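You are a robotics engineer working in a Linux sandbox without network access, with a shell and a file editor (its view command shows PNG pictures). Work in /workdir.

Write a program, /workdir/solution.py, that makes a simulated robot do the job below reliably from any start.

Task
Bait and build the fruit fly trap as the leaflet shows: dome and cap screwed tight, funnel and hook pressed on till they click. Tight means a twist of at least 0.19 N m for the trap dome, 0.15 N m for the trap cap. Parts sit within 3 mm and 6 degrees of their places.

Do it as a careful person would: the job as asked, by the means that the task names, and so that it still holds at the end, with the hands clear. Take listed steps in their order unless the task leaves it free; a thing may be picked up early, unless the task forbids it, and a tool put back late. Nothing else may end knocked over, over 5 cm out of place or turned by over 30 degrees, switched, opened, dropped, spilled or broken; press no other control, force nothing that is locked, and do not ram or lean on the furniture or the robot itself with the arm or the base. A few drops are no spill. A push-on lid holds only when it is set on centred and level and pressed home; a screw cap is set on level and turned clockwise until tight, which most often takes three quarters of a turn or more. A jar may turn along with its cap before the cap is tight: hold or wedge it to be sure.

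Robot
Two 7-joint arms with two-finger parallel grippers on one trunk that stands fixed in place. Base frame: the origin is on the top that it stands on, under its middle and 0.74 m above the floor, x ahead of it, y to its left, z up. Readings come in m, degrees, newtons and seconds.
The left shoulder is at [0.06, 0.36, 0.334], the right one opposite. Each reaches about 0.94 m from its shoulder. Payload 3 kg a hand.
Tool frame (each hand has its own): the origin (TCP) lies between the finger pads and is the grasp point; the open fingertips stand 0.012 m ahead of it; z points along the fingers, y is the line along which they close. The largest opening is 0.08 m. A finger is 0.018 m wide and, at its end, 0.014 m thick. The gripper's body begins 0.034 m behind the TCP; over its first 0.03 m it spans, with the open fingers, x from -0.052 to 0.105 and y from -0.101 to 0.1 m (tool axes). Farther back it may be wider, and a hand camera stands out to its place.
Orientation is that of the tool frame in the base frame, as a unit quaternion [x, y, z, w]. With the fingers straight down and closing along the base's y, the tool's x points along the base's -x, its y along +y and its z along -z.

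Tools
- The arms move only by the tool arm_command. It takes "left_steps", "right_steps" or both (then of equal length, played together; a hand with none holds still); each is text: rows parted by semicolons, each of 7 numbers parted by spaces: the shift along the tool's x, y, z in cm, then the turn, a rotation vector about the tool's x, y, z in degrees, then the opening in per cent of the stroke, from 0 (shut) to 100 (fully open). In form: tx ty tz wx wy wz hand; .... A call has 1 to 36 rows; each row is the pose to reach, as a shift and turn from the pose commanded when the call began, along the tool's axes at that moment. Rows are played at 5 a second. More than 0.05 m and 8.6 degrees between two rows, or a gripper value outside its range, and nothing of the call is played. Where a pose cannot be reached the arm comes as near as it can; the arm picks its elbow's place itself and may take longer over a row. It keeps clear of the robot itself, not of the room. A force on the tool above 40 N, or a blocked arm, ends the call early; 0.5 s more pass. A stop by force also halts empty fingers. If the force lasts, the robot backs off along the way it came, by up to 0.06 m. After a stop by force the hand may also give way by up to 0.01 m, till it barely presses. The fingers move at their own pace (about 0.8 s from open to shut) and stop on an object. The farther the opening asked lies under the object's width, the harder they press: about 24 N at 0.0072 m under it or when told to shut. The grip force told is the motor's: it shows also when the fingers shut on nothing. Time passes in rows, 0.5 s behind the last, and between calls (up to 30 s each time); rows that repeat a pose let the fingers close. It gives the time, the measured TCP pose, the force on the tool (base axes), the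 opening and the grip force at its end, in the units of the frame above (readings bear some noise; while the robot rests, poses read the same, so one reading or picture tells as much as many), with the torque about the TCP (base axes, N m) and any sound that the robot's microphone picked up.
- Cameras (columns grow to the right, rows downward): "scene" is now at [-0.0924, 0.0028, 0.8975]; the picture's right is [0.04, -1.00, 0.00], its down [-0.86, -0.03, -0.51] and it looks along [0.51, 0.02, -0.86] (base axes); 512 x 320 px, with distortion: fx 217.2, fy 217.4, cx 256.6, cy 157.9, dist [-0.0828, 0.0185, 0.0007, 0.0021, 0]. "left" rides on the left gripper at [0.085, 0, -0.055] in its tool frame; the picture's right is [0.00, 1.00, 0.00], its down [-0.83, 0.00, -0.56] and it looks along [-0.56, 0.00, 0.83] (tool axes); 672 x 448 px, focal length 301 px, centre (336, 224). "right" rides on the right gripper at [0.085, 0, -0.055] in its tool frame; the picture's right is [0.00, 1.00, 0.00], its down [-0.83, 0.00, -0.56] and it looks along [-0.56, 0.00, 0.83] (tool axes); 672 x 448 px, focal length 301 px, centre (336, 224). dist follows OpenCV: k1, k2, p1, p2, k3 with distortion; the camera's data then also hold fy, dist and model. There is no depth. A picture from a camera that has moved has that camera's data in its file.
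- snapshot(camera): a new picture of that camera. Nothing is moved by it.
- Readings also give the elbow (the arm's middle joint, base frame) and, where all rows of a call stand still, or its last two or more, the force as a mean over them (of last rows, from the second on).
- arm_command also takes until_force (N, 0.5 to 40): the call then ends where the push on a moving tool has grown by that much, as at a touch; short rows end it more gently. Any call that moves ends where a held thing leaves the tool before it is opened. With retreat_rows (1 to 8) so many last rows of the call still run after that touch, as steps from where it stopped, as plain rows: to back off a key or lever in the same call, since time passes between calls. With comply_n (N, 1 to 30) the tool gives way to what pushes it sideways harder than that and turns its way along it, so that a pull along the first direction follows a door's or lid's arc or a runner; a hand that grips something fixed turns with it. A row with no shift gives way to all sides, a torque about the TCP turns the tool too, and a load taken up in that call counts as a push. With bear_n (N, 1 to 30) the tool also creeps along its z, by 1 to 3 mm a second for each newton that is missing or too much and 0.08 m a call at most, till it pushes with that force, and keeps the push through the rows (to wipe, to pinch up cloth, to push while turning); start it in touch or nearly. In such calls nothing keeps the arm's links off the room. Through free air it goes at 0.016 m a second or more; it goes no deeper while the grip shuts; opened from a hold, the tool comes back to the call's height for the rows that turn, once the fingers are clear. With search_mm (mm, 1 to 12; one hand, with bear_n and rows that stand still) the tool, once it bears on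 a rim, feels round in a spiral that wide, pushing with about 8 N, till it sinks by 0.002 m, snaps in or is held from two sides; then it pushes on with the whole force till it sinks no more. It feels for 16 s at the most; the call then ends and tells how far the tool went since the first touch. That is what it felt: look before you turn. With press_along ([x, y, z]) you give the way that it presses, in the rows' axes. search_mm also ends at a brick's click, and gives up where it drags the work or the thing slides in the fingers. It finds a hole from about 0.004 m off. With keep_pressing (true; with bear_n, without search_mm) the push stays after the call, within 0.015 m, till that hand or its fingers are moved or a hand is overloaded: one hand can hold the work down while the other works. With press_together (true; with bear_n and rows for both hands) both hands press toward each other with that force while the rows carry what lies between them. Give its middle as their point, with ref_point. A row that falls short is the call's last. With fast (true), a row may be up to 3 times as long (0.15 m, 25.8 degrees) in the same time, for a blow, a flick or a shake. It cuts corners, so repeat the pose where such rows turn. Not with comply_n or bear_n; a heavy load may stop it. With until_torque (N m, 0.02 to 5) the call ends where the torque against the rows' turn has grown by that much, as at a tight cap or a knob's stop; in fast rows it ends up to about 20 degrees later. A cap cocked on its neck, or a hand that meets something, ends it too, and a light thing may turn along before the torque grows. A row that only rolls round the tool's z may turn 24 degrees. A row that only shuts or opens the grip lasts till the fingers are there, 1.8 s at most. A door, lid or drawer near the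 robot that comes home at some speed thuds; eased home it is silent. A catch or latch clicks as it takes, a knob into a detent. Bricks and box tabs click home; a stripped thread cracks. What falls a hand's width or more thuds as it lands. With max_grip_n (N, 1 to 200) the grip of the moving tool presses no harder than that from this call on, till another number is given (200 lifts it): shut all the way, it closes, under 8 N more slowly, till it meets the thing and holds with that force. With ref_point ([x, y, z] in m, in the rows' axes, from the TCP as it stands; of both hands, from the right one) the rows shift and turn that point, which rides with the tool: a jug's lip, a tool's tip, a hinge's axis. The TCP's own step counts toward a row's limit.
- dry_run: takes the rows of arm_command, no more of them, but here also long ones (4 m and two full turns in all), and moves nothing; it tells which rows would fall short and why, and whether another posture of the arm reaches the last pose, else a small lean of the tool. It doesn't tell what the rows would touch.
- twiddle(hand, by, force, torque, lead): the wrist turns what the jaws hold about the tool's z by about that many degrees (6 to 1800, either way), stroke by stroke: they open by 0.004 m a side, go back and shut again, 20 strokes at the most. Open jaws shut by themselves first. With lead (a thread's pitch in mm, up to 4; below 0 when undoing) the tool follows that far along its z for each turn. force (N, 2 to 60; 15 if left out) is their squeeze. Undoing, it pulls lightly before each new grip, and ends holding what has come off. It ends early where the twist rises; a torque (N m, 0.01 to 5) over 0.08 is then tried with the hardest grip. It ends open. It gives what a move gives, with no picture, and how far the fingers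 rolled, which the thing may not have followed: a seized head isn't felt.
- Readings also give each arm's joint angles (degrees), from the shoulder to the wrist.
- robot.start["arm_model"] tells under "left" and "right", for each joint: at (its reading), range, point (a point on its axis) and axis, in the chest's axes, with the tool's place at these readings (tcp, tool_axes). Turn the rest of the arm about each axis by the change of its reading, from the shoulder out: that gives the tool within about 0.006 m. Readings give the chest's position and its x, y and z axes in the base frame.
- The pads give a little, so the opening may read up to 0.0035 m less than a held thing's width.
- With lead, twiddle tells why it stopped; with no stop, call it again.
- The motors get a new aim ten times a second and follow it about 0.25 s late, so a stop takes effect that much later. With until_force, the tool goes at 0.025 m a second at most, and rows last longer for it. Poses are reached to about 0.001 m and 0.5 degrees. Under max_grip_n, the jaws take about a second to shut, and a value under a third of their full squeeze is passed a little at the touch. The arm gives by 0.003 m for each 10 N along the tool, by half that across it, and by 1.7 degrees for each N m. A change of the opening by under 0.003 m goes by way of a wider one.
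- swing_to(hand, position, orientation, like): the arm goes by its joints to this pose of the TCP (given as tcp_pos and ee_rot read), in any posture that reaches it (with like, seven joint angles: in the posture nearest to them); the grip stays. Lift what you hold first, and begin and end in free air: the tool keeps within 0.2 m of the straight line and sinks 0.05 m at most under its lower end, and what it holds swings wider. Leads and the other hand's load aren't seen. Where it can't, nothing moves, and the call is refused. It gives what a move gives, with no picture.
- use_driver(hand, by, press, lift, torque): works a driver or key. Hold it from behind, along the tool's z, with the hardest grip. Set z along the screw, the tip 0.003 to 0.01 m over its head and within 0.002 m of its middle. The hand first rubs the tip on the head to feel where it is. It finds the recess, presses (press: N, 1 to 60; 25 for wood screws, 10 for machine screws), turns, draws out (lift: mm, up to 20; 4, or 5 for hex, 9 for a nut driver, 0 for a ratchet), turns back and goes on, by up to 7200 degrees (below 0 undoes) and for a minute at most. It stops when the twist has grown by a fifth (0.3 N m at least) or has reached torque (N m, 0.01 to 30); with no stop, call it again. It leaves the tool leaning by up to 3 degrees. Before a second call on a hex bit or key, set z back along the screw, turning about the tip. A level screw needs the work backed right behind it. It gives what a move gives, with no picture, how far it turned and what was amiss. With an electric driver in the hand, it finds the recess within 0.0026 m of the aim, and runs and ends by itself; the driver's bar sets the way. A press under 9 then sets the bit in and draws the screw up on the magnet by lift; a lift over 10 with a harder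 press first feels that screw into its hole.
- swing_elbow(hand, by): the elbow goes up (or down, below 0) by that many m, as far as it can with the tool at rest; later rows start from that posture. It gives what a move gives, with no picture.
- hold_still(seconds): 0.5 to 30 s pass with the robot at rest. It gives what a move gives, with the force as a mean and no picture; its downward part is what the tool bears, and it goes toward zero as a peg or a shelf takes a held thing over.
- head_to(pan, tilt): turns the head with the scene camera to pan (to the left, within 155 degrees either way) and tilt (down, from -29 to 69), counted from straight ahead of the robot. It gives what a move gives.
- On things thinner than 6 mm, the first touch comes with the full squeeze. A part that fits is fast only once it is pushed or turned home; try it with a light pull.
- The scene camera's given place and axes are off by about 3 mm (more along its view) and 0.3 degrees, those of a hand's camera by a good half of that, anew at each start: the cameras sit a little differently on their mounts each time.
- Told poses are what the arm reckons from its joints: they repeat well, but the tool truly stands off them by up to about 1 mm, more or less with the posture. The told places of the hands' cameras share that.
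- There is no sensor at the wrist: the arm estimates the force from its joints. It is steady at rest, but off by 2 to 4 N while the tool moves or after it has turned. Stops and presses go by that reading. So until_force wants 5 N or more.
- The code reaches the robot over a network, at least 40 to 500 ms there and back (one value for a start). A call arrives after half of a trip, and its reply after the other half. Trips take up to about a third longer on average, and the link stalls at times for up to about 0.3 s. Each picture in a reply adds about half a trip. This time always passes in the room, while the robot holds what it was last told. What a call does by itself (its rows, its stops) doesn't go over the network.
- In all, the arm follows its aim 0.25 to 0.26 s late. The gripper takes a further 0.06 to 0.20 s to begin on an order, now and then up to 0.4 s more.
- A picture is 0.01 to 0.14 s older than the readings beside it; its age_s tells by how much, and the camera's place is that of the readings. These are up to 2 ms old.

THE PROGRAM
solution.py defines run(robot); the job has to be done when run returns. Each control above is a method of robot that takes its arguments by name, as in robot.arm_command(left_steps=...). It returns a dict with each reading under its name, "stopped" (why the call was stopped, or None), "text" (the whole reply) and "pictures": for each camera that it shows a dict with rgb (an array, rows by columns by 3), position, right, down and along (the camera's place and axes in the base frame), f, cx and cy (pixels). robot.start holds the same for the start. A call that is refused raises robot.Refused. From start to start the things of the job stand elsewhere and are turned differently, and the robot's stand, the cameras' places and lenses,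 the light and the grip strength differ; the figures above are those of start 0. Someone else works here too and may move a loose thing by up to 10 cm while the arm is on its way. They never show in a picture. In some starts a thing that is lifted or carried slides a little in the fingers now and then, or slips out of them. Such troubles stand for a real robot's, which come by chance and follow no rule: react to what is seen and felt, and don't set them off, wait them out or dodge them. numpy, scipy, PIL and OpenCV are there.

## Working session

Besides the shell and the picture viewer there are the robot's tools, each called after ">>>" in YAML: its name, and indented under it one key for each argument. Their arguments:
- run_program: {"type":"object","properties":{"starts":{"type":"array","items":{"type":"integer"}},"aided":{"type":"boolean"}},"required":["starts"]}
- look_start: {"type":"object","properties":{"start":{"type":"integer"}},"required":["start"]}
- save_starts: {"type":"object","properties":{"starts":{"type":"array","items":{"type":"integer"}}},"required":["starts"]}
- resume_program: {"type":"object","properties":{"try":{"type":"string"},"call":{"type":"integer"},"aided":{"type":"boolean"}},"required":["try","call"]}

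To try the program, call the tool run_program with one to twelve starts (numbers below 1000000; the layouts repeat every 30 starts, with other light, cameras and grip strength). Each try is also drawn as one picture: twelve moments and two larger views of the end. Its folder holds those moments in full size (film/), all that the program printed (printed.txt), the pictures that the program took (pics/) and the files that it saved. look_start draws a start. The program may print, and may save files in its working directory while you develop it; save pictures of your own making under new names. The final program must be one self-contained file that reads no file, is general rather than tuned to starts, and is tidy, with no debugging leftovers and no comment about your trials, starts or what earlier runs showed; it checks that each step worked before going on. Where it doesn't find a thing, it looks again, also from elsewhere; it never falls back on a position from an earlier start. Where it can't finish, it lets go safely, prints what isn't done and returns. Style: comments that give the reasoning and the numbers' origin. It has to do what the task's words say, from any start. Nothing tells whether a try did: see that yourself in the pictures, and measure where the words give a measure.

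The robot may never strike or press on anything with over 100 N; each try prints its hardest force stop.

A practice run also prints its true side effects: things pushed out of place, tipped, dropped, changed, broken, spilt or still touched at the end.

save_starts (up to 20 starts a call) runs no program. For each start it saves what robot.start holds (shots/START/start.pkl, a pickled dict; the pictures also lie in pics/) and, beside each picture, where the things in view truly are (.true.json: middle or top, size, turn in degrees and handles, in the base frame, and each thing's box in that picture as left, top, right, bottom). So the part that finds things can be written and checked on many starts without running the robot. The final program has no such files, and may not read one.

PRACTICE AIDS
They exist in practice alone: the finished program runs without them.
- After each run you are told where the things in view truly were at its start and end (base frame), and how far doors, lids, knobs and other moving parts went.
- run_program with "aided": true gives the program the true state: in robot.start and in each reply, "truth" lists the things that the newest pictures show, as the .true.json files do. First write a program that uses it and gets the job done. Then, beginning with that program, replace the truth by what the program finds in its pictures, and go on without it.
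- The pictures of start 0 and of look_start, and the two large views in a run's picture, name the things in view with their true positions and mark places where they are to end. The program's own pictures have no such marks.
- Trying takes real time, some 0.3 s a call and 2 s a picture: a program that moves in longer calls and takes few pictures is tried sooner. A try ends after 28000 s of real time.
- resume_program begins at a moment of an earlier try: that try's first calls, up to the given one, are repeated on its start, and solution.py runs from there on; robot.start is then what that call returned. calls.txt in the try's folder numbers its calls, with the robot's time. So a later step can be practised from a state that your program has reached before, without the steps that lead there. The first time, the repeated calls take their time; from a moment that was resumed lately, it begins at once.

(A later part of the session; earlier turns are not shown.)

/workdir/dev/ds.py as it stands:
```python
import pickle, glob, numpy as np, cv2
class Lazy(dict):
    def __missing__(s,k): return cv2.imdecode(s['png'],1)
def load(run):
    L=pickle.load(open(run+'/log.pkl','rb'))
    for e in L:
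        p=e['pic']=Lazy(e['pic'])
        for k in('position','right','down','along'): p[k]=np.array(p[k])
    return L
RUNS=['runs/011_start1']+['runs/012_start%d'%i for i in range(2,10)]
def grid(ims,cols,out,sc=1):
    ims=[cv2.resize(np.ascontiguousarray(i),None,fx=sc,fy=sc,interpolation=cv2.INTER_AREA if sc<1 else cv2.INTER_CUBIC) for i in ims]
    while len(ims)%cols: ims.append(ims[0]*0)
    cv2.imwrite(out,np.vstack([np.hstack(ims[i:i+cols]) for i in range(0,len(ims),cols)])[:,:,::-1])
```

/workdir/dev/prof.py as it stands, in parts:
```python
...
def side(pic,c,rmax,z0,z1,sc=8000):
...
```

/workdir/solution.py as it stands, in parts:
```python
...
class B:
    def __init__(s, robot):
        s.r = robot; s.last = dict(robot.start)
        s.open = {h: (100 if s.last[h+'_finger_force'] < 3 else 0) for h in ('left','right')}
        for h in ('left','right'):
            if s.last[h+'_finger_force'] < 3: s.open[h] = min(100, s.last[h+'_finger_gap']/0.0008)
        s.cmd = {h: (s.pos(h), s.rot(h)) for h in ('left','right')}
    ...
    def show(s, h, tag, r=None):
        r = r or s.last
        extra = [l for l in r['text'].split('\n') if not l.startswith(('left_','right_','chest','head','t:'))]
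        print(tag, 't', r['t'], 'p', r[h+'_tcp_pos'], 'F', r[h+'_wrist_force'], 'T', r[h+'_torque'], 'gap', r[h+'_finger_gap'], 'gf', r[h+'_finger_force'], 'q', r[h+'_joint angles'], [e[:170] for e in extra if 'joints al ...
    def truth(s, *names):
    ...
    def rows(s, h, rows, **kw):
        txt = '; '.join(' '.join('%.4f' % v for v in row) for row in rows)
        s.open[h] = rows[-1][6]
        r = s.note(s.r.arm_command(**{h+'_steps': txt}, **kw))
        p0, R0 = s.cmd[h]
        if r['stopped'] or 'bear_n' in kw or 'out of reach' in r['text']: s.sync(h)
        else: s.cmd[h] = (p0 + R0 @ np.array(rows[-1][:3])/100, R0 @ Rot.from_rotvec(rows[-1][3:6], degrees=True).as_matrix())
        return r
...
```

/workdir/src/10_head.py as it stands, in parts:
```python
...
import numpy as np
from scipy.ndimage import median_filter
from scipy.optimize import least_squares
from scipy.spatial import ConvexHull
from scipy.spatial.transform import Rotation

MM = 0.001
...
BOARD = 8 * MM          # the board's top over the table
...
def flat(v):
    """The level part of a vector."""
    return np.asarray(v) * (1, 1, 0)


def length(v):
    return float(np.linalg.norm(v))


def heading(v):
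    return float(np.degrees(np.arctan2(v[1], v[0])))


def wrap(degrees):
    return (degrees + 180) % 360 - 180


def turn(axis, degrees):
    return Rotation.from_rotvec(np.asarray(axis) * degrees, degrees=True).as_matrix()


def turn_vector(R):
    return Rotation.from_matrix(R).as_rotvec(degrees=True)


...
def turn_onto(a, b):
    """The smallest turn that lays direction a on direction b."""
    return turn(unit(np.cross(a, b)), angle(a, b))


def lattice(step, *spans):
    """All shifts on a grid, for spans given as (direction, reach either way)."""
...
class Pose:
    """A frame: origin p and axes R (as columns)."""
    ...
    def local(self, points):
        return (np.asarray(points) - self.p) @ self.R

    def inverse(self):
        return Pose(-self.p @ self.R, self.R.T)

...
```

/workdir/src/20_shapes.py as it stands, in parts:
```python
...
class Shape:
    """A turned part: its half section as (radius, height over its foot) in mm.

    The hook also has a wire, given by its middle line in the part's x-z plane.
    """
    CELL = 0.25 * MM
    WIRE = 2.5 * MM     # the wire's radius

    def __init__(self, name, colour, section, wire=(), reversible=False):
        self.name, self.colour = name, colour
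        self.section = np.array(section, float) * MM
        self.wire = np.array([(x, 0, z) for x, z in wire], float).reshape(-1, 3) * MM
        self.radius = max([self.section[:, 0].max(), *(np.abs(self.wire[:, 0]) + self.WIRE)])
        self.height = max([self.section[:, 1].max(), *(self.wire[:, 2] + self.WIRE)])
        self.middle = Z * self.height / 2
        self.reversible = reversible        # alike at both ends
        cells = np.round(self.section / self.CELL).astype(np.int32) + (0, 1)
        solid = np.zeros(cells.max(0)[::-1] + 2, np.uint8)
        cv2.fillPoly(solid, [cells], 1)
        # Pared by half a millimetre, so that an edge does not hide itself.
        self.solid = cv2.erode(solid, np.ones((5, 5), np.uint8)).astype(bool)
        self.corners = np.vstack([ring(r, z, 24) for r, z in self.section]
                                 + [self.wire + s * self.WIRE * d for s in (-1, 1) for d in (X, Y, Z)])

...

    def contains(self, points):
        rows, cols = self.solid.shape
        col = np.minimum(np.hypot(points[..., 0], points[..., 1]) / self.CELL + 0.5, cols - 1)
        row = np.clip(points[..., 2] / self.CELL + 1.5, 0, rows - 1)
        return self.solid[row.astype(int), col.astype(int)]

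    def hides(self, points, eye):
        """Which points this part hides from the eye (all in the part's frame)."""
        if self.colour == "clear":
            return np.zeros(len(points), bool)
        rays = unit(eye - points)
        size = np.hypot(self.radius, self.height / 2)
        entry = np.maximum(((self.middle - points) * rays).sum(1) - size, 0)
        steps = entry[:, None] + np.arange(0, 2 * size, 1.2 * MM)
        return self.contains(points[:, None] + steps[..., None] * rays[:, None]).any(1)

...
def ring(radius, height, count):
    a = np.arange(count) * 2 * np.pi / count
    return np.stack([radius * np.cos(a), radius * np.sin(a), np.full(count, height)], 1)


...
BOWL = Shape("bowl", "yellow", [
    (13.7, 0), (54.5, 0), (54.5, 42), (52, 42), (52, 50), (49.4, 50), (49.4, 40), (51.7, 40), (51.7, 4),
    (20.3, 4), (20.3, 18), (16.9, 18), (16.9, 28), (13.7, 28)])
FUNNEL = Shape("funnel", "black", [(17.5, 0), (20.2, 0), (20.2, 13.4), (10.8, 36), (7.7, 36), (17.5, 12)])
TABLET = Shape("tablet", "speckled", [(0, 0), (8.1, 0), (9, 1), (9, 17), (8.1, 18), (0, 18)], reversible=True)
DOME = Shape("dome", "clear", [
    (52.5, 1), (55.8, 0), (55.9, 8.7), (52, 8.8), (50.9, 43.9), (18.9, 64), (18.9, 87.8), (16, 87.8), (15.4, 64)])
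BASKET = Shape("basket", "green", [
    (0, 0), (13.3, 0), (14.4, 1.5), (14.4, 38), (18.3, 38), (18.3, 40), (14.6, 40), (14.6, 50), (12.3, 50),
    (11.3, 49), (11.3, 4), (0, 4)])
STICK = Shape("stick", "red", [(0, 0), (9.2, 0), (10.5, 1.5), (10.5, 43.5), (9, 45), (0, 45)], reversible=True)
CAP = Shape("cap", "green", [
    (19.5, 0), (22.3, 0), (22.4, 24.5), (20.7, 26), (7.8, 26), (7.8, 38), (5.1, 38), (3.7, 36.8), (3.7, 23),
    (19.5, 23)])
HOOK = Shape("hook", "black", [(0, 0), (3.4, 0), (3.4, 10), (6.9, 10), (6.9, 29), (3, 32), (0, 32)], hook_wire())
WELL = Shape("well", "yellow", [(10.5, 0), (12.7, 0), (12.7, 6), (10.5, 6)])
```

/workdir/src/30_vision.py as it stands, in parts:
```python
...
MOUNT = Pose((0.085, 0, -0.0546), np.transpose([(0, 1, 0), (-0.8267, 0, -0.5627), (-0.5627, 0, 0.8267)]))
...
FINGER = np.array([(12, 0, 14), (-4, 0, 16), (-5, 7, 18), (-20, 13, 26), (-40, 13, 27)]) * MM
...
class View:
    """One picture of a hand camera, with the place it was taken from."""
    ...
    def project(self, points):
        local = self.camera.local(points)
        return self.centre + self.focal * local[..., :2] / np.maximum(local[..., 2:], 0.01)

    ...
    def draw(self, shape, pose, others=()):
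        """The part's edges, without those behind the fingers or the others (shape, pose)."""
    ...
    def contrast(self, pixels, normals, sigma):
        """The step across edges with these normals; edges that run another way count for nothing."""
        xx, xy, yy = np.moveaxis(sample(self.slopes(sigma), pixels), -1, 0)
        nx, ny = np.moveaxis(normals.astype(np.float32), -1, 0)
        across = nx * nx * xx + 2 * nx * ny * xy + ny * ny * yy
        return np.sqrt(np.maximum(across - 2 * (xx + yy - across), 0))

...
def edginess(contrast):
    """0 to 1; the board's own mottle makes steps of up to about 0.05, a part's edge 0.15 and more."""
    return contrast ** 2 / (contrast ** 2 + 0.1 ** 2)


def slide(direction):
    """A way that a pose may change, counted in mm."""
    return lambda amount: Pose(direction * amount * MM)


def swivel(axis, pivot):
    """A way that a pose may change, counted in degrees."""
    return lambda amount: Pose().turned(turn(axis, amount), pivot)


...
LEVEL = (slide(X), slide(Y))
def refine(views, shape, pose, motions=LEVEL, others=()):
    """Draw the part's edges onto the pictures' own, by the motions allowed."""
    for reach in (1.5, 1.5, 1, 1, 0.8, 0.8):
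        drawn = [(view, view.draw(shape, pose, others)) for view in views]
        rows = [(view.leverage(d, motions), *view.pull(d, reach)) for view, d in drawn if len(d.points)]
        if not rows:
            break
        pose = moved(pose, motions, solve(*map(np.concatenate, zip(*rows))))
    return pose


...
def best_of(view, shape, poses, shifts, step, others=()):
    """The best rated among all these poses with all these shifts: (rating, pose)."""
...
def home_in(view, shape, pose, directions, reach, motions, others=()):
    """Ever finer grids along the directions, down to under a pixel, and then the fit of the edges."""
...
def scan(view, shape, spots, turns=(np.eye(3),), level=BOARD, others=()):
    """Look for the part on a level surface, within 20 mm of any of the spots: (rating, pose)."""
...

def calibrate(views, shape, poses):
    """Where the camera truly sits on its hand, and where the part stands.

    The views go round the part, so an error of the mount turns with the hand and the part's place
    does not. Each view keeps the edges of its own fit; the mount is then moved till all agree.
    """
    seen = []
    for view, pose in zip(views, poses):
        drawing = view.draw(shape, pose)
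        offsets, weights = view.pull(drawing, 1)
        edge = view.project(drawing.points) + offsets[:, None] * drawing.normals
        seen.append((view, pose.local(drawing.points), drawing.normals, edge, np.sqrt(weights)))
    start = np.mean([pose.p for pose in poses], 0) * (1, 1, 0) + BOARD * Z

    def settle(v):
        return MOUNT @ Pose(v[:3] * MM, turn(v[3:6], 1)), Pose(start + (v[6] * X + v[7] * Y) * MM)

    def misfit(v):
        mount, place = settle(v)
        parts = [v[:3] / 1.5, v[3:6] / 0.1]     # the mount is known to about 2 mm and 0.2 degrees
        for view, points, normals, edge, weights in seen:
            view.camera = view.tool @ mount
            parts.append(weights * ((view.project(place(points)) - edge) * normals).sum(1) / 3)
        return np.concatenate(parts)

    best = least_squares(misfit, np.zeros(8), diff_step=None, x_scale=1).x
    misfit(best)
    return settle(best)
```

View /tmp/a.png

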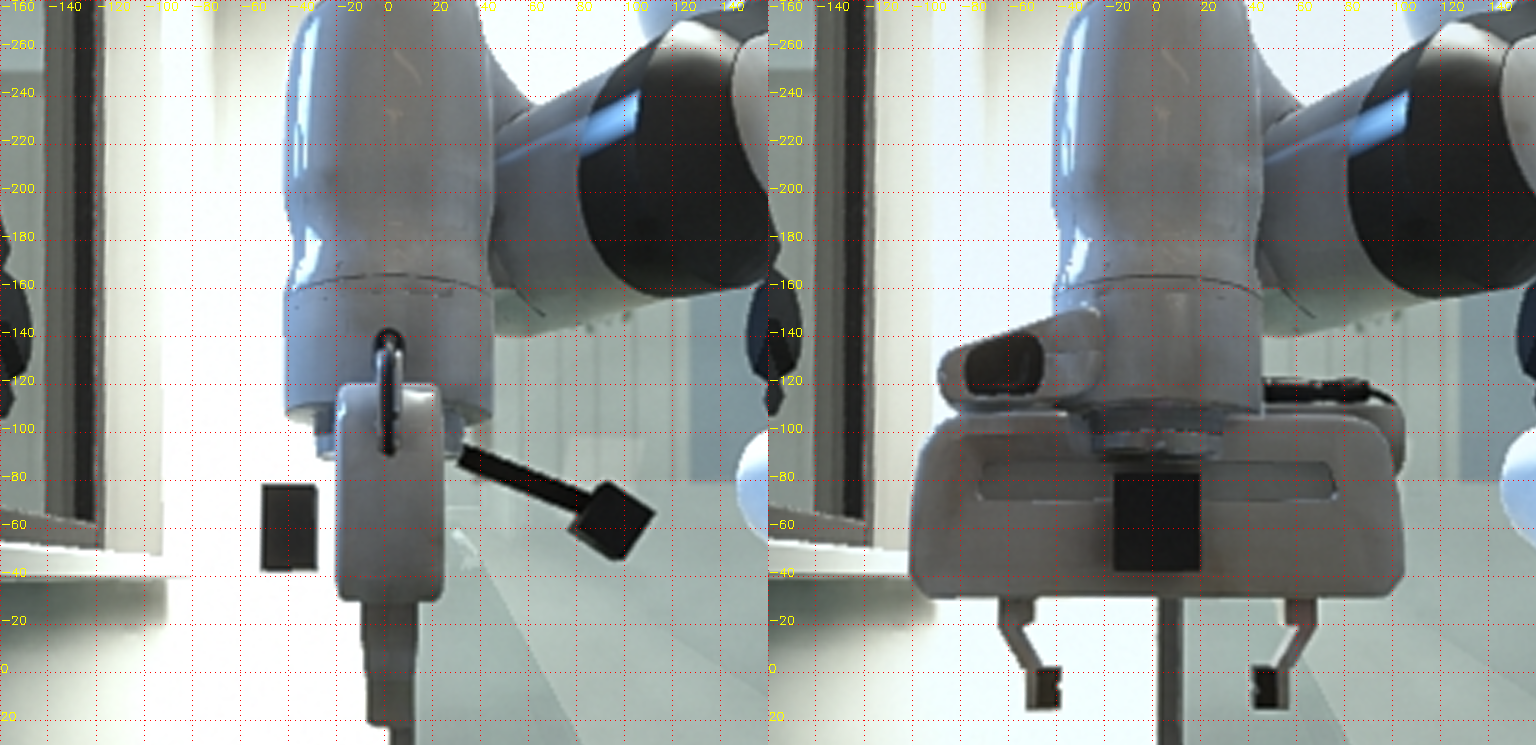

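```bash
cd /workdir && python - <<'EOF'
s=open('src/20_shapes.py').read()
a=s.index("        cells = np.round"); b=s.index("        self.corners")
s=s[:a]+'''        # The distance from its surface, on a grid over radius and height; below zero inside.
        cells = np.round((self.section + (0, self.MARGIN)) / self.CELL).astype(np.int32)
        solid = np.zeros(cells.max(0)[::-1] + round(self.MARGIN / self.CELL), np.uint8)
        cv2.fillPoly(solid, [cells], 1)
        self.field = (distance_transform_edt(1 - solid) - distance_transform_edt(solid)) * self.CELL
'''+s[b:]
a=s.index("    def contains"); b=s.index("    def hides")
s=s[:a]+'''    def depth(self, points):
        """How far points (in the part's frame) lie inside its turned body; below zero outside."""
        rows, cols = self.field.shape
        col = np.minimum(np.hypot(points[..., 0], points[..., 1]) / self.CELL + 0.5, cols - 1)
        row = np.clip((points[..., 2] + self.MARGIN) / self.CELL + 0.5, 0, rows - 1)
        return -self.field[row.astype(int), col.astype(int)]

    def distance(self, points):
        """From the nearest of these points to the part, up to MARGIN."""
        nearest = -self.depth(points).max()
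        if len(self.wire):
            nearest = min(nearest, cdist(points, self.wire[::3]).min() - self.WIRE)
        return nearest

'''+s[b:]
s=s.replace("        return self.contains(points[:, None] + steps[..., None] * rays[:, None]).any(1)","        # Half a millimetre of grace, so that an edge does not hide itself.\n        return (self.depth(points[:, None] + steps[..., None] * rays[:, None]) > 0.6 * MM).any(1)")
s=s.replace("    CELL = 0.25 * MM\n","    CELL, MARGIN = 0.25 * MM, 40 * MM\n")
open('src/20_shapes.py','w').write(s)
s=open('src/10_head.py').read()
s=s.replace("import median_filter","import distance_transform_edt, median_filter").replace("from scipy.spatial.transform","from scipy.spatial.distance import cdist\nfrom scipy.spatial.transform")
open('src/10_head.py','w').write(s)
EOF
cat > src/40_hand.py <<'EOF'


# ------------------------------------------------------------------ motion

STROKE = 80 * MM        # the fingers' largest opening
PAD = 4 * MM            # the pads' middle lies this far ahead of the TCP


class Mishap(Exception):
    """A step did not go as it should; the text says what was seen or felt."""


def attitude(yaw, pitch=0):
    """Fingers down with the camera looking toward heading yaw; pitch raises the camera's side."""
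    return turn(Z, yaw) @ turn(Y, pitch) @ np.diag([-1.0, 1, -1])


class Hand:
    """One arm with its gripper and camera, moved by poses in the base frame."""

    def __init__(self, robot, side):
        self.robot, self.side, self.reply = robot, side, robot.start
        self.sign = 1 if side == "left" else -1
        self.shoulder = np.array([0.06, 0.36 * self.sign, 0.334])
        self.aim = self.pose        # rows count from the commanded pose, so that is kept here
        self.opening = min(self.gap, STROKE)
        self.mount, self.calibrated = MOUNT, False
        self.load = self.hold = None    # the part in the fingers, and its pose in the tool frame

    def read(self, name):
        return self.reply[f"{self.side}_{name}"]

    @property
    def pose(self):
        return Pose(self.read("tcp_pos"), Rotation.from_quat(self.read("ee_rot")).as_matrix())

    @property
    def gap(self):
        return self.read("finger_gap")

    def easy_yaw(self, place):
        """The yaw at which the last joint is in the middle of its range of 164 degrees either way."""
        return heading(place - self.shoulder) - 45 * self.sign

    def twist(self, pose):
        return wrap(heading(pose.R[:, 1]) - 90 - self.easy_yaw(pose(-0.2 * Z)))

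    def strain(self, wrist):
        """Zero where the arm works well. It folds up at 0.3 m from its shoulder, and is straight at 0.8."""
        span = length(flat(wrist - self.shoulder))
        return 5 * max(0.34 - span, 0) + max(span - 0.62, 0)

    def path(self, start, goal, pace=0.04, swing=8):
        """Poses at most pace m and swing degrees apart, turning the way round that the wrist can."""
        ends = []
        for pose in (start, goal):
            yaw = self.easy_yaw(pose(-0.2 * Z)) + self.twist(pose)
            ends.append([*pose.p, yaw, *turn_vector(attitude(yaw).T @ pose.R)])
        change = np.subtract(*ends)
        count = int(max(length(change[:3]) / pace, (abs(change[3]) + length(change[4:])) / swing)) + 1
        return [Pose(v[:3], attitude(v[3]) @ turn(v[4:], 1)) for v in np.linspace(*ends, count + 1)[1:]]

    def rows(self, poses):
        steps = [self.aim.inverse() @ pose for pose in poses]
        rows = [[*step.p * 100, *turn_vector(step.R), 100 * self.opening / STROKE] for step in steps]
        return {f"{self.side}_steps": "; ".join(" ".join(f"{v:.4f}" for v in row) for row in rows)}

    def play(self, poses, **options):
        """Go through the poses. True if a touch that the options ask for ended it."""
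        for first in range(0, len(poses), 20):      # 20 rows turn by less than half a turn
            batch = poses[first:first + 20]
            self.reply = self.robot.arm_command(**self.rows(batch), **options)
            stopped, short = self.reply["stopped"], "out of reach" in self.reply["text"]
            self.aim = self.pose if stopped or short or "bear_n" in options else batch[-1]
            if stopped and "asked" in stopped:
                return True
            if stopped:
                raise Mishap(f"the {self.side} arm stopped: {stopped}")
            if short and length(self.pose.p - batch[-1].p) > 5 * MM:
                raise Mishap(f"the {self.side} arm fell short of its pose")
        return False

    def move(self, goal, pace=0.04):
        """The last pose is given twice, so that the arm has settled when it is read."""
        self.play(self.path(self.aim, goal, pace) + [goal])

    def move_exactly(self, goal, pace=0.02):
        """The arm settles a little off its aim; half of that error is fed back, as all of it would hunt."""
        for _ in range(4):
            self.move(goal, pace)
            off, askew = self.pose.p - goal.p, turn_vector(self.pose.R @ goal.R.T)
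            if length(flat(off)) < 0.3 * MM and abs(off[2]) < 0.6 * MM and length(askew) < 0.4:
                break
            self.aim = Pose(goal.p + off / 2, turn(askew, 0.5) @ goal.R)

    def feel(self, shift, force=7):
        """Go slowly by the shift, or till it pushes. The force reading is off by up to 4 N on the way."""
        return self.play(self.path(self.aim, self.aim + shift, 2.5 * MM), until_force=force)

    def open(self, width):
        self.opening, self.load = min(width, STROKE), None
        self.play([self.aim])

    def close(self, squeeze):
        self.opening = 0
        self.play([self.aim], max_grip_n=squeeze)

    def torque(self):
        """The mean torque about the upright, at rest."""
        self.reply = self.robot.hold_still(seconds=1)
        return self.read("torque")[2]

    def heard(self, sound):
        return any("heard" in line and sound in line for line in self.reply["text"].splitlines())

    def look(self):
        picture = self.robot.snapshot(camera=self.side)["pictures"][self.side]
        return View(picture, self.pose, self.mount, self.gap)

    def vantage(self, point, distance, yaw, pitch=0):
        """The tool's pose from which its camera looks straight at the point."""
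        R = attitude(yaw, pitch)
        return Pose(point - R @ MOUNT(distance * Z), R)
EOF
cat > src/50_bench.py <<'EOF'


# --------------------------------------------------- what stands in the way

def box(xs, ys, zs, spacing):
    """Points on the faces of a box given by its spans in mm."""
    axes = [np.linspace(a, b, int(abs(b - a) / spacing) + 2) for a, b in (xs, ys, zs)]
    grid = np.stack(np.meshgrid(*axes, indexing="ij"), -1)
    faces = np.ones(grid.shape[:3], bool)
    faces[1:-1, 1:-1, 1:-1] = False
    return grid[faces] * MM


# The hand without its fingers, in the tool frame, as the other hand's camera shows it.
HAND_BODY = np.vstack([
    box((-20, 20), (-102, 102), (-34, -140), 9),    # the gripper
    box((-52, -20), (-17, 17), (-44, -80), 9),      # the block on its back
    box((20, 112), (-22, 22), (-66, -95), 12),      # the camera and its strut
    box((76, 98), (-22, 22), (-47, -66), 9),
    box((-46, 46), (-46, 46), (-105, -150), 20),    # the wrist
    box((-60, 60), (-60, 60), (-150, -290), 30)])


def hand_points(opening):
    rows = np.linspace(12 * MM, -34 * MM, 17)
    inner, outer = (np.interp(-rows, -FINGER[:, 0], FINGER[:, k]) for k in (1, 2))
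    fingers = [(x * (9 * MM if z > -5 * MM else 10.5 * MM), side * (opening / 2 + y), z)
               for z, a, b in zip(rows, inner, outer) for y in np.linspace(a, b, 4)
               for x in (-1, -0.5, 0, 0.5, 1) for side in (-1, 1)]
    return np.vstack([fingers, HAND_BODY])


# The blocks that keep the bowl from turning, taken as a whole ring, and the rings that the slim parts stand in.
FIXTURE = Shape("fixture", "grey", [(56, 0), (76, 0), (76, 13), (56, 13)])
HOLDERS = {shape: Shape("holder", "grey", [(inner, 0), (outer, 0), (outer, top), (inner, top)])
           for shape, inner, outer, top in ((BASKET, 15.5, 19.5, 8), (STICK, 11.5, 15.5, 8), (HOOK, 5, 8, 12))}


class Bench:
    """Where things were last seen, and how much room that leaves for a hand."""
    HALF_SIZE = 0.18, 0.45      # of the board, which has the bowl's fixture in its middle

    def __init__(self, bowl):
        self.frame = Pose(flat(bowl.p))     # the board's; x points away from the bowl's well
        self.things = {BOWL: bowl, FIXTURE: bowl}

    def others(self, *shapes):
        return [(shape, pose) for shape, pose in self.things.items() if shape not in shapes]

    def spots(self, step, margin):
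        return self.frame(lattice(step, (X, self.HALF_SIZE[0] + margin), (Y, self.HALF_SIZE[1] + margin)))

    def level(self, spot):
        """The height of the board or, beside it, of the table."""
        return BOARD if np.all(np.abs(self.frame.local(spot)[:2]) < self.HALF_SIZE) else 0

    def room(self, points, *ignored):
        """The least distance from these points to anything that stands on or around the board.

        What lies beyond the board is kept clear of unseen: at its ends things up to 0.16 m high, and
        behind it the leaflet's stand, which is 0.27 m high and leans back by one in three.
        """
        x, y, z = self.frame.local(points).T
        behind = np.maximum(self.HALF_SIZE[0] + 0.015 + z / 3 - x, z - 0.28)
        beside = np.maximum(self.HALF_SIZE[1] + 0.02 + z / 2 - np.abs(y), z - 0.16)
        room = min(behind.min(), beside.min(), Shape.MARGIN)
        for shape, pose in self.others(*ignored):
            near = np.abs(points - pose(shape.middle)).max(1) < np.hypot(shape.radius, shape.height / 2) + room
            if near.any():
                room = min(room, shape.distance(pose.local(points[near])))
        return room

    def travel(self, hand, goal):
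        """Up, across and down, no higher than it takes to pass 12 mm clear of everything."""
        points = hand_points(hand.gap)
        if hand.load:
            points = np.vstack([points, hand.hold(hand.load.corners)])
        start = hand.aim
        for height in np.arange(0, 0.3, 0.01) + max(start.p[2], goal.p[2]):
            up, over = (pose + Z * (height - pose.p[2]) for pose in (start, goal))
            swept = (pose(points) for pose in hand.path(up, over, 0.015))
            if height > 0.33 or all(min(self.room(s), s[:, 2].min() - BOARD) > 12 * MM for s in swept):
                break
        pace = 0.02 if hand.load else 0.045     # 0.1 m/s with a part, so that it is not jolted
        legs = ((start, up), (up, over), (over, goal))
        hand.play([pose for leg in legs for pose in hand.path(*leg, pace)] + [goal])
EOF
cat > src/60_job.py <<'EOF'


# ----------------------------------------------------------------- the job

@dataclass(frozen=True)
class Step:
    """One picture of the leaflet. Lengths in m; heights in the trap count from the bowl's foot."""
    shape: Shape
    guides: tuple           # the parts whose axis it has to meet
    mouth: float            # where its foot meets their rim
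    seat: float             # where its foot belongs
    release: float          # where its foot is when the way down ends
    grip: float             # the pads' middle over its foot, when it stands
    width: float            # its width there
    waist: tuple            # the same two for taking it when it does not stand
    spare: float = 20 * MM  # how much wider the fingers open to let go of it in the trap
    pitch: float = 0        # the tool's slant, in degrees
    squeeze: float = 22     # N; at this the pads slip at about 0.5 N m, which spares the threads
    clicks: bool = False
    thread: float = 0       # how far it sinks in a turn
    torque: float = 0       # N m that the task calls tight


def in_mm(*values):
    return tuple(v * MM for v in values)


STEPS = (
    # Opened any wider, the fingers would touch the bowl's rim.
    Step(FUNNEL, (BOWL,), *in_mm(28, 18, 18, 11, 40.4), in_mm(8, 40.4), spare=6 * MM, clicks=True),
    # The well is so near the wall that the fingers have to slant in and may barely open.
    Step(TABLET, (BOWL,), *in_mm(10, 4, 6.5, 18, 18), in_mm(11, 18), spare=2.6 * MM, pitch=18, squeeze=14),
    Step(DOME, (BOWL,), *in_mm(50, 42, 45, 76, 37.8), in_mm(77, 37.8), thread=4 * MM, torque=0.19),
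    Step(BASKET, (DOME,), *in_mm(130, 92, 93, 49, 29.2), in_mm(26, 28.8)),
    # It is let go when the fingertips are 2 mm over the basket, and slides down the rest.
    Step(STICK, (BASKET,), *in_mm(142, 96, 111, 41, 21), in_mm(32, 21)),
    Step(CAP, (DOME, BASKET), *in_mm(132, 120, 124.4, 16, 44.6), in_mm(14, 44.6), thread=3.5 * MM, torque=0.15),
    # By the top of its bow, which then lies in the grooves of the pads.
    Step(HOOK, (CAP,), *in_mm(158, 148, 148, 76, 5), in_mm(23, 13.8), clicks=True),
)
WELL_PLACE = np.array(in_mm(-36, 0, 4))     # in the bowl, which shares the board's axes
SEEN = 0.4      # parts rate 0.55 and more where they are, and look-alikes under 0.3


class Builder:
    def __init__(self, robot):
        self.hands = [Hand(robot, "left"), Hand(robot, "right")]
        self.hand = None        # the one at work; the other is parked
        self.bench = None
        self.trap_view = None   # the working hand's last picture of the trap, while nothing has touched it
        self.homes = {}         # where the slim parts stood in their holders
        self.done = []

    # Looking

    def survey(self):
        """Both hands look down on the table in front of the robot, till the bowl is found."""
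        for hand in self.hands:     # first up, since a hand may start right over the leaflet
            hand.move(Pose((*hand.aim.p[:2], 0.35), hand.aim.R))
            hand.move(Pose((0.42, 0.24 * hand.sign, 0.35), attitude(0)))
        for y, z, pitch in ((0.24, 0.26, 20), (0.18, 0.33, 10), (0.4, 0.33, 25)):
            views = []
            for hand in self.hands:
                hand.move(Pose((0.4, y * hand.sign, z), attitude(0, pitch)))
                views.append(hand.look())
            table = lattice(0.04, (X, 0.2), (Y, 0.6)) + 0.38 * X
            rating, bowl = max((scan(view, BOWL, table) for view in views), key=rating_of)
            if rating > SEEN:
                break
        else:
            raise Mishap("the bowl is nowhere to be seen")
        self.bench = Bench(Pose(bowl.p))
        for step in STEPS:
            spots = self.bench.spots(0.04, -0.02)
            rating, pose = max((self.standing(view, step.shape, spots) for view in views), key=rating_of)
            if rating > SEEN:
                self.bench.things[step.shape] = pose

    def standing(self, view, shape, spots):
        """The best match for the part standing upright near any of the spots."""
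        if shape is HOOK:       # it hangs in its holder with its peg 2 mm over the board
            return scan(view, shape, spots, [turn(Z, yaw) for yaw in range(0, 360, 24)], BOARD + 2 * MM)
        return scan(view, shape, spots)

    def peer(self, point, distance, turned=0, pitch=10):
        """A picture of the point by the working hand, from the nearest side that leaves it room."""
        hand = self.hand
        yaw = hand.easy_yaw(point) + turned
        for extra in (0, 0.04, 0.08, 0.14):
            for more in (0, 25, -25, 50, -50, 80, -80):
                pose = hand.vantage(point, distance + extra, yaw + more, pitch)
                if self.fits(pose, hand.gap) > 12 * MM:
                    self.bench.travel(hand, pose)
                    return hand.look()
        raise Mishap("there is no room to look from")

    def fits(self, tool, opening, *ignored):
        """The room round the working hand in that pose; below zero if its arm cannot take the pose."""
        hand = self.hand
        if abs(hand.twist(tool)) > 145 or hand.strain(tool(-0.2 * Z)) > 0.16:
            return -1
        return self.bench.room(tool(hand_points(opening)), *ignored)

    def employ(self, place):
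        """Give the work to the hand that reaches the place best, and park the other."""
        best = min(self.hands, key=lambda hand: hand.strain(place) + 0.05 * (hand is not self.hand))
        if best is not self.hand:
            self.park(next(hand for hand in self.hands if hand is not best))
            self.hand, self.trap_view = best, None
        if not best.calibrated:
            self.calibrate()

    def park(self, hand):
        self.bench.travel(hand, Pose((0.38, 0.68 * hand.sign, 0.34), attitude(0)))

    def calibrate(self):
        """Three pictures round the bowl give the camera's true place, the bowl's, and its well's side."""
        bench, views, poses = self.bench, [], []
        for turned in (-90, 0, 90):
            view = self.peer(bench.things[BOWL](BOWL.middle), 0.17, turned * self.hand.sign, 0)
            rating, pose = home_in(view, BOWL, bench.things[BOWL], (X, Y, Z), 8 * MM, (*LEVEL, slide(Z)),
                                   bench.others(BOWL, FIXTURE))
            views.append(view)
            poses.append(pose)
        self.hand.mount, bowl = calibrate(views, BOWL, poses, bench.others(BOWL, FIXTURE))
        self.hand.calibrated, self.trap_view = True, views[-1]
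        bench.things[BOWL] = bench.things[FIXTURE] = bowl
        if TABLET not in self.done:
            bench.frame = Pose(flat(bowl.p), well_side(views, bowl))

    def inspect(self, shape, expected, reach=3 * MM):
        """Measure a part in the trap, near where it is expected: (rating, pose)."""
        if self.trap_view is None:
            top = max(self.bench.things[part](part.corners)[:, 2].max() for part in (BOWL, *self.done))
            point = flat(self.bench.things[BOWL].p) + Z * max(top - 0.01, expected(shape.middle)[2])
            self.trap_view = self.peer(point, 0.16, 45 * self.hand.sign)
        motions = (*LEVEL, swivel(X, expected.p), swivel(Y, expected.p))
        return home_in(self.trap_view, shape, expected, (X, Y), reach, motions, self.bench.others(shape, FIXTURE))

    def find_seat(self, step):
        """The pose that the part has to take, from the parts that guide it as the working hand sees them."""
        places = []
        for guide in step.guides:
            rating, pose = self.inspect(guide, self.bench.things[guide])
            DEBUG("guide", guide, rating, pose)
            if rating < 0.2 or pose.tilt > 4:
                self.trap_view = None
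                raise Mishap(f"the {guide.name} is not seen in its place")
            places.append(pose(Z * (BOARD + step.mouth - pose.p[2])))
        seat = Pose(flat(np.mean(places, 0)) + Z * (BOARD + step.seat), self.bench.frame.R)
        return seat @ Pose(flat(WELL_PLACE)) if step.shape is TABLET else seat

    # Taking a part

    def plan_grasp(self, step, pose):
        """The tool's pose and opening for a standing part: the roomiest that needs little turning."""
        if step.shape is HOOK:
            yaws = heading(pose.R[:, 0]) + np.array([0, 180])
        else:
            yaws = np.arange(-180, 180, 15)
        options = []
        for yaw in yaws:
            R = attitude(yaw, step.pitch)
            tool = Pose(pose(Z * step.grip) - R @ (Z * PAD + X * 5 * MM * bool(step.pitch)), R)
            for spare in (30 * MM, 12 * MM):
                opening = step.width + spare
                room = min(self.fits(tool + Z * up, opening, step.shape, HOLDERS.get(step.shape)) for up in (0, 0.025))
                if room > 4 * MM:
                    merit = min(room, 15 * MM) + spare / 5 - abs(wrap(yaw)) * 0.04 * MM
                    options.append((merit, tool, opening))
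        return max(options, key=rating_of)[1:] if options else None

    def pick(self, step):
        shape, hand, bench = step.shape, self.hand, self.bench
        pose = bench.things[shape]
        for _ in range(8):
            plan = self.plan_grasp(step, pose)
            if not plan:
                raise Mishap("no grasp")
            tool, opening = plan
            hand.open(opening)
            clear = pose(shape.corners)[:, 2].max() + 22 * MM - tool.p[2]
            bench.travel(hand, tool + Z * (clear + 0.03))
            view = hand.look()
            rating, now = self.standing(view, shape, [pose.p])
            if rating < SEEN:
                rating, now = self.standing(view, shape, pose.p + lattice(0.04, (X, 0.12), (Y, 0.12)))
            DEBUG("over", shape, rating, now)
            if rating < SEEN:
                raise Mishap("lost")
            shift = now.p - pose.p
            pose = bench.things[shape] = now
            if length(shift) > 2 * MM:
                continue
            tool, opening = self.plan_grasp(step, pose)
            hand.move_exactly(tool + Z * clear)
            touched = hand.feel(-Z * clear, 9)
            view = hand.look()
            others = [(HOLDERS[shape], Pose(flat(pose.p) + Z * BOARD))] if shape in HOLDERS else []
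            rating, now = home_in(view, shape, pose, (X, Y), 4 * MM, LEVEL, others)
            DEBUG("at", shape, rating, now, touched)
            if touched or rating < 0.25 or length(now.p - pose.p) > 2 * MM:
                hand.move(tool + Z * (clear + 0.03), 0.01)
                continue
            hand.close(step.squeeze)
            if abs(hand.gap - step.width + MM) > 3 * MM:
                hand.open(opening)
                hand.move(tool + Z * (clear + 0.03), 0.01)
                continue
            hand.load, hand.hold = shape, view.tool.inverse() @ now
            hand.hold.p[1] = 0
            bench.things.pop(shape)
            bench.things.update(others)
            hand.move(hand.aim + Z * 0.02, 0.007)
            return
        raise Mishap("cannot take")

    def check_hold(self):
        """See how the part sits in the fingers now. They fix it along y; it can slide and pivot between them."""
        hand, shape = self.hand, self.hand.load
        view = hand.look()
        expected, pads = view.tool @ hand.hold, view.tool(Z * PAD)
        x, y, z = view.tool.R.T
        rating, pose = home_in(view, shape, expected, (X, Y), MM, LEVEL)
        tilts = [expected.turned(turn(y, degrees), pads) for degrees in range(-24, 25, 4)]
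        rough = best_of(view, shape, tilts, lattice(1.2 * MM, (x, 7 * MM), (z, 12 * MM)), 1.2 * MM)[1]
        slid = home_in(view, shape, rough, (x, y, z), MM, (slide(x), slide(y), slide(z), swivel(y, pads)))
        DEBUG("held", shape, rating, pose, (pose.p - expected.p) / MM, slid[0], (slid[1].p - expected.p) / MM)
        if slid[0] > rating + (0.15 if shape is TABLET else 0.06):
            rating, pose = slid
        elif shape is TABLET:
            pose = expected
        hand.hold = view.tool.inverse() @ pose

    # Putting it in

    def tool_for(self, step, seat):
        """The tool's pose that brings the held part upright to its seat."""
        hand = self.hand
        if step.shape is HOOK:      # its bow in line with the bowl's lugs, as the leaflet draws it
            return seat @ hand.hold.inverse()
        if step.shape is TABLET:
            yaw = heading(seat.R[:, 0])
        else:       # as it is held, if the wrist can then still turn a quarter clockwise
            easy = hand.easy_yaw(seat.p)
            yaw = easy + np.clip(wrap(heading(hand.aim.R[:, 1]) - 90 - easy), -40 if step.thread else -130, 130)
        R = attitude(yaw, step.pitch)
        R = turn_onto(R @ hand.hold.axis, Z) @ R
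        return Pose(seat.p - R @ hand.hold.p, R)

    def foot(self):
        return self.hand.pose(self.hand.hold.p)[2] - BOARD

    def insert(self, step, seat):
        """Lower the part past the rim. If it lands on the rim, lift it and try round about; dragging it
        there could tip the trap, which only stands in its fixture."""
        hand = self.hand
        above = max(step.mouth, BOWL.height, 54 * MM) + 14 * MM - step.seat
        self.bench.travel(hand, self.tool_for(step, seat) + Z * above)
        self.check_hold()
        self.trap_view = None
        entry = self.tool_for(step, seat) + Z * (step.mouth + 3 * MM - step.seat)
        for offset in [np.zeros(3), *ring(1.2 * MM, 0, 6), *ring(2.4 * MM, 0, 8)]:
            hand.move_exactly(entry + offset, 0.008)
            touched = hand.feel(Z * (step.release - self.foot()))
            DEBUG("down", touched, self.foot() / MM, hand.heard("snap"))
            if hand.heard("snap") or self.foot() < max(step.mouth - 4 * MM, step.release + MM):
                return
            hand.move(hand.aim + Z * 3 * MM)
        raise Mishap("it does not go in")

    def press(self, step):
        """Push till the click is heard; about 5 N do it."""
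        hand = self.hand
        clicked = hand.heard("snap")
        for force in (12, 20, 30):
            hand.feel(Z * (step.seat - force * 0.4 * MM - self.foot()), force)
            DEBUG("press", self.foot() / MM, hand.heard("snap"))
            if clicked or hand.heard("snap"):
                return
        raise Mishap("no click was heard")

    def screw(self, step, seat):
        """Turn clockwise, stroke by stroke, till the part holds the torque that the task asks for.

        The torque reading has an unknown offset that changes whenever the arm moves. Opening the fingers
        does not move it, so the drop in the reading then is the torque that the part was holding.
        """
        hand = self.hand
        start = Pose(flat(seat.p) + Z * (BOARD + step.release + step.grip + PAD),
                     attitude(heading(hand.aim.R[:, 1]) - 90))
        full = 360 * (step.release - step.seat) / step.thread
        turned, proofs = 0, 0
        while turned < full + 500:
            stroke = 90 if turned < full - 80 else 25 if proofs or turned < full + 40 else 60
            sink = step.thread * (min(turned + stroke, full) - min(turned, full)) / 360
            shares = np.linspace(0, 1, 13 if stroke > 25 else 7)[1:]
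            poses = [hand.aim.turned(turn(Z, -stroke * s), seat.p) + -Z * sink * s for s in shares]
            hand.play(poses, **({} if turned else {"bear_n": 4}))      # the push starts the thread
            turned += stroke
            held = hand.torque()
            force = hand.read("wrist_force")
            hand.open(step.width + 14 * MM)
            held -= hand.torque()
            DEBUG("screw", turned, held, np.subtract(force, hand.read("wrist_force")))
            proofs += held > step.torque + 0.05     # the margin is the noise of that difference
            if proofs == 2:
                return held
            hand.move(start + -Z * step.thread * min(turned, full) / 360)
            hand.close(step.squeeze)
        raise Mishap("it does not get tight")

    def let_go(self, step):
        hand = self.hand
        hand.open(step.width + step.spare)
        hand.move(hand.aim @ Pose(-Z * 0.045), 0.008)

    def verify(self, step, seat):
        shape, hand = step.shape, self.hand
        self.bench.things[shape] = seat
        hand.move(hand.aim + Z * 0.02)
        hand.open(STROKE)
        turned = wrap(heading(seat.R[:, 0]) - hand.easy_yaw(seat.p))
        view = self.trap_view = self.peer(seat(Z * min(shape.height, 0.06)), 0.16, turned, 25 if shape is TABLET else 0)
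        motions = (*LEVEL, slide(Z), swivel(X, seat(shape.middle)), swivel(Y, seat(shape.middle)))
        rating, pose = home_in(view, shape, seat, (X, Y, Z), 6 * MM, motions, self.bench.others(shape, FIXTURE))
        DEBUG("verify", shape, rating, pose, (pose.p - seat.p) / MM, pose.tilt)

    def fit(self, step):
        self.employ(self.bench.things[step.shape].p)
        seat = self.find_seat(step)
        self.pick(step)
        self.insert(step, seat)
        if step.clicks:
            self.press(step)
        if step.thread:
            self.screw(step, seat)
        self.let_go(step)
        self.verify(step, seat)
        self.done.append(step.shape)

    def build(self):
        self.survey()
        for hand in self.hands:
            self.employ(self.bench.things[BOWL].p - hand.sign * Y * 0.3 * 0 + (hand.shoulder + X * 0.5 - self.bench.things[BOWL].p))
        for step in STEPS:
            self.fit(step)
        self.park(self.hand)


def well_side(views, bowl):
    """The bowl's axes, from where on its floor the ring of the well shows."""
    def support(yaw):
        pose = bowl @ Pose(R=turn(Z, yaw)) @ Pose(WELL_PLACE)
        drawn = [(view, view.draw(WELL, pose, [(BOWL, bowl)])) for view in views]
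        return np.concatenate([edginess(view.contrast(view.project(d.points), d.normals, 1.2))
                               for view, d in drawn if len(d.points)] + [np.zeros(10)]).mean()

    yaw = max(range(0, 360, 3), key=support)
    yaw = max(yaw + np.arange(-2, 2.1, 0.4), key=support)
    DEBUG("well", yaw, support(yaw))
    return turn(Z, yaw)


def run(robot):
    Builder(robot).build()
EOF
cat > dev/debug.py <<'EOF'


# ---- development only
import sys as _sys, traceback as _tb
np.set_printoptions(precision=1, suppress=True, linewidth=200)
_NAMES = dict(bowl='trap bowl', funnel='entry funnel', tablet='yeast tablet', dome='trap dome', basket='lure basket', stick='lure stick', cap='trap cap', hook='hanging hook')
_S = dict(t=0, truth={}, n=0, views=[], log=None)
class _Spy:
    def __init__(s, r): s._r = r; s.start = r.start; s.Refused = r.Refused
    def __getattr__(s, k):
        def call(**kw):
            r = getattr(s._r, k)(**kw); _S['n'] += 1; _S['t'] = r.get('t', _S['t'])
            for t in r.get('truth', []): _S['truth'][t['name']] = dict(t, n=_S['n'])
            ex = [l[:160] for l in r['text'].split('head pan')[-1].split('\n')[1:] if 'as was asked' not in l and 'stops so far' not in l and l != 'heard: snap']
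            if ex and k != 'snapshot': DEBUG('  !', ex)
            return r
        return call
def DEBUG(*a):
    out = []; sh = None
    for v in a:
        if isinstance(v, Shape): sh = v; out.append(v.name)
        elif isinstance(v, Pose):
            out.append(str(v.p / MM) + ('' if v.tilt < 1 else ' tilt %.0f' % v.tilt)); t = sh and _S['truth'].get(_NAMES.get(sh.name))
            if t: out.append('ERR' + str((v(sh.middle) - t['centre']) / MM) + (' ttilt %s' % t['tilt'] if t['tilt'] else ''))
        elif isinstance(v, (float, np.floating)): out.append('%.2f' % v)
        else: out.append(str(v))
    print(_S['n'], 'v%d' % (len(_S['views']) - 1), '%.0fs' % _S['t'], *out, file=_S['log'], flush=True)
_look = Hand.look
def _logged_look(self):
    v = _look(self)
    _S['views'].append(dict(hand=self.side, png=cv2.imencode('.png', v.rgb.astype(np.uint8))[1], tool=(v.tool.p, v.tool.R), mount=(self.mount.p, self.mount.R), gap=self.gap, truth=dict(_S['truth']), n=_S['n']))
    return v
Hand.look = _logged_look
_run = run
def run(robot):
    import pickle, builtins
    _S['log'] = open('debug.txt', 'w')
    def both(*a, **k):
        if 'file' in k: builtins.print(*a, **k)
        else: DEBUG('PRINT', *a)
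    globals()['print'] = both
    try: _run(_Spy(robot))
    except Exception: _tb.print_exc(file=_S['log']); builtins.print('CRASH', _tb.format_exc()[-200:])
    finally: pickle.dump(_S['views'], open('views.pkl', 'wb')); _S['log'].close()
EOF
python - <<'EOF'
s=open('/workdir/src/30_vision.py').read()
s=s.replace("def calibrate(views, shape, poses):","def calibrate(views, shape, poses, others=()):").replace("        drawing = view.draw(shape, pose)\n        offsets, weights","        drawing = view.draw(shape, pose, others)\n        offsets, weights").replace(", diff_step=None, x_scale=1","")
open('/workdir/src/30_vision.py','w').write(s)
EOF
echo 'cd /workdir; cat src/*.py "$@" dev/debug.py > solution.py; python -m py_compile solution.py' > dev/mk.sh; chmod +x dev/mk.sh; dev/mk.sh
```

```text
(no output)
```

>>> run_program:
  starts: [1]
  aided: true

```text
start 1: the program ran to its end; ended at 135 s after 65 calls; force stops 1, the hardest at 45 N; side effects: trap bowl is still touched; trap tablet is still touched; picture: runs/016_start1/film.png
truly, at the start (base frame, m): yeast tablet middle [0.405, 0.2, 0.017], turned -90.0 degrees; lure basket middle [0.305, -0.11, 0.033], turned -90.0 degrees; lure stick middle [0.405, -0.11, 0.031], turned -90.0 degrees; entry funnel middle [0.305, 0.2, 0.026], turned -90.0 degrees; trap dome middle [0.385, 0.33, 0.052], turned -90.0 degrees; trap cap middle [0.325, -0.21, 0.027], turned -90.0 degrees; hanging hook middle [0.425, -0.23, 0.051], turned -90.0 degrees; fly trap leaflet middle [0.643, 0.047, 0.133], turned -91.0 degrees; trap bowl middle [0.345, 0.04, 0.033], turned -90.0 degrees; fly trap board middle [0.345, 0.04, 0.01], turned -90.0 degrees; orange t-shirt middle [0.643, 0.674, 0.05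], its own corners (two of the hem, then the upper outer ends) [[0.74, 0.632, 0.006], [0.709, 0.65, 0.005], [0.74, 0.714, 0.034], [0.739, 0.7, 0.008]], the middle of its top edge [0.587, 0.695, 0.085], 12% lying open; folded orange t-shirt middle [0.343, 0.658, 0.029], turned -89.0 degrees
truly, at the end (base frame, m): yeast tablet middle [0.31, 0.045, 0.04], turned -77.0 degrees; lure basket middle [0.305, -0.11, 0.033], turned -90.0 degrees; lure stick middle [0.405, -0.11, 0.031], turned -90.0 degrees; entry funnel middle [0.346, 0.041, 0.045], turned -91.0 degrees; trap dome middle [0.385, 0.33, 0.052], turned -90.0 degrees; trap bowl middle [0.346, 0.041, 0.034], turned -90.0 degrees; fly trap board middle [0.345, 0.04, 0.01], turned -90.0 degrees; folded orange t-shirt middle [0.343, 0.658, 0.029], turned -89.0 degrees; fly trap leaflet middle [0.643, 0.047, 0.133], turned -91.0 degrees; folded orange t-shirt middle [0.337, 0.663, 0.01], turned -91.0 degrees; orange t-shirt middle [0.643, 0.674, 0.05], its own corners (two of the hem, then the upper outer ends) [[0.74, 0.632, 0.006], [0.709, 0.65, 0.005], [0.74, 0.714, 0.034], [0.739, 0.7, 0.008]], the middle of its top edge [0.587, 0.695, 0.085], 12% lying open; laundry tub middle [0.639, 0.68, 0.04], turned -90.0 degrees
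CRASH n_path>.Mishap: the right arm stopped: stopped in row 2 (right hand): the force on the tool passed its limit at 45 N (the readings are from after the stop); the commanded pose is now the measured one
```

```bash
cd /workdir; cat $(ls -d runs/* | tail -1)/debug.txt | cut -c1-200
```

```text
16 v4 45s well -0.40 0.72
25 v7 69s well -0.80 0.63
25 v7 69s guide bowl 0.77 [345.2  40.6   8. ] ERR[0.1 0.6 0. ]
28 v8 75s over funnel 0.68 [305.1 200.5   8. ] ERR[0.1 0.5 0. ]
31 v9 78s over funnel 0.63 [305.1 200.9   8. ] ERR[0.1 0.9 0. ]
35 v10 85s at funnel 0.41 [304.7 200.4   8. ] ERR[-0.3  0.4  0. ] False
39 v11 93s held funnel 0.40 [344.8  41.   76.2] ERR[-0.2  0.1  0.2] [-0.3 -0.2  0. ] 0.54 [ 0.   0.2 -0.5]
41 v11 97s down False 17.81 True
42 v11 98s press 17.51 False
48 v12 107s verify funnel 0.29 [345.4  41.2  26.9] tilt 1 ERR[-0.   0.1  0.9] [0.3 0.6 0.9] 1.22
48 v12 107s guide bowl 0.80 [345.4  41.3   8. ] ERR[0.3 0.2 0. ]
51 v13 113s over tablet 0.70 [405.2 200.1   8. ] ERR[0.2 0.1 0. ]
54 v14 116s over tablet 0.69 [405.1 200.    8. ] ERR[ 0.1 -0.   0. ]
59 v15 122s at tablet 0.64 [404.9 200.3   8. ] ERR[-0.1  0.3  0. ] False
63 v16 131s held tablet 0.35 [309.5  42.3  76. ] ERR[-0.5  0.3 -0. ] [0.2 0.1 0. ] 0.55 [ 2.   0.  -0.7]
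65 v16 135s   ! ['stopped in row 2 (right hand): the force on the tool passed its limit at 45 N (the readings are from after the stop); the commanded pose is now the measured one']
Traceback (most recent call last):
  File "solution.py", line 1132, in run
    try: _run(_Spy(robot))
         ~~~~^^^^^^^^^^^^^
  File "solution.py", line 1090, in run
    Builder(robot).build()
    ~~~~~~~~~~~~~~~~~~~~^^
  File "solution.py", line 1071, in build
    self.fit(step)
    ~~~~~~~~^^^^^^
  File "solution.py", line 1057, in fit
    self.insert(step, seat)
    ~~~~~~~~~~~^^^^^^^^^^^^
  File "solution.py", line 988, in insert
    hand.move_exactly(entry + offset, 0.008)
    ~~~~~~~~~~~~~~~~~^^^^^^^^^^^^^^^^^^^^^^^
  File "solution.py", line 605, in move_exactly
    self.move(goal, pace)
    ~~~~~~~~~^^^^^^^^^^^^
  File "solution.py", line 600, in move
    self.play(self.path(self.aim, goal, pace) + [goal])
    ~~~~~~~~~^^^^^^^^^^^^^^^^^^^^^^^^^^^^^^^^^^^^^^^^^^
  File "solution.py", line 593, in play
    raise Mishap(f"the {self.side} arm stopped: {stopped}")
<run_path>.Mishap: the right arm stopped: stopped in row 2 (right hand): the force on the tool passed its limit at 45 N (the readings are from after the stop); the commanded pose is now the measured o
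```

```bash
cd /workdir && cat >> dev/lib.py <<'EOF'
def DEBUG(*a): pass
_V={}
def rundir(r): return sorted(glob.glob('/workdir/runs/*'+r))[-1]
def vload(r,i):
    d=rundir(r)
    if d not in _V: _V[d]=pickle.load(open(d+'/views.pkl','rb'))
    e=_V[d][i]; v=View(dict(rgb=cv2.imdecode(e['png'],1),f=301.2,cx=336,cy=224),Pose(*e['tool']),Pose(*e['mount']),e['gap']); v.truth=e['truth']; v.hand=e['hand']; return v
EOF
cat > dev/see.py <<'EOF'
from lib import *
ims=[]
for a in sys.argv[2:]:
    v=vload(sys.argv[1],int(a)); im=(255*(v.rgb[::-1,::-1]/255)**.8).astype(np.uint8).copy(); cv2.putText(im,a,(5,25),0,.8,(255,255,0),2); ims.append(im)
n=len(ims); grid(ims,min(n,3 if n!=4 else 2),'/tmp/a.png',1 if n<3 else .75)
EOF
python dev/see.py 016_start1 10 11 12 16
```

```text
(no output)
```

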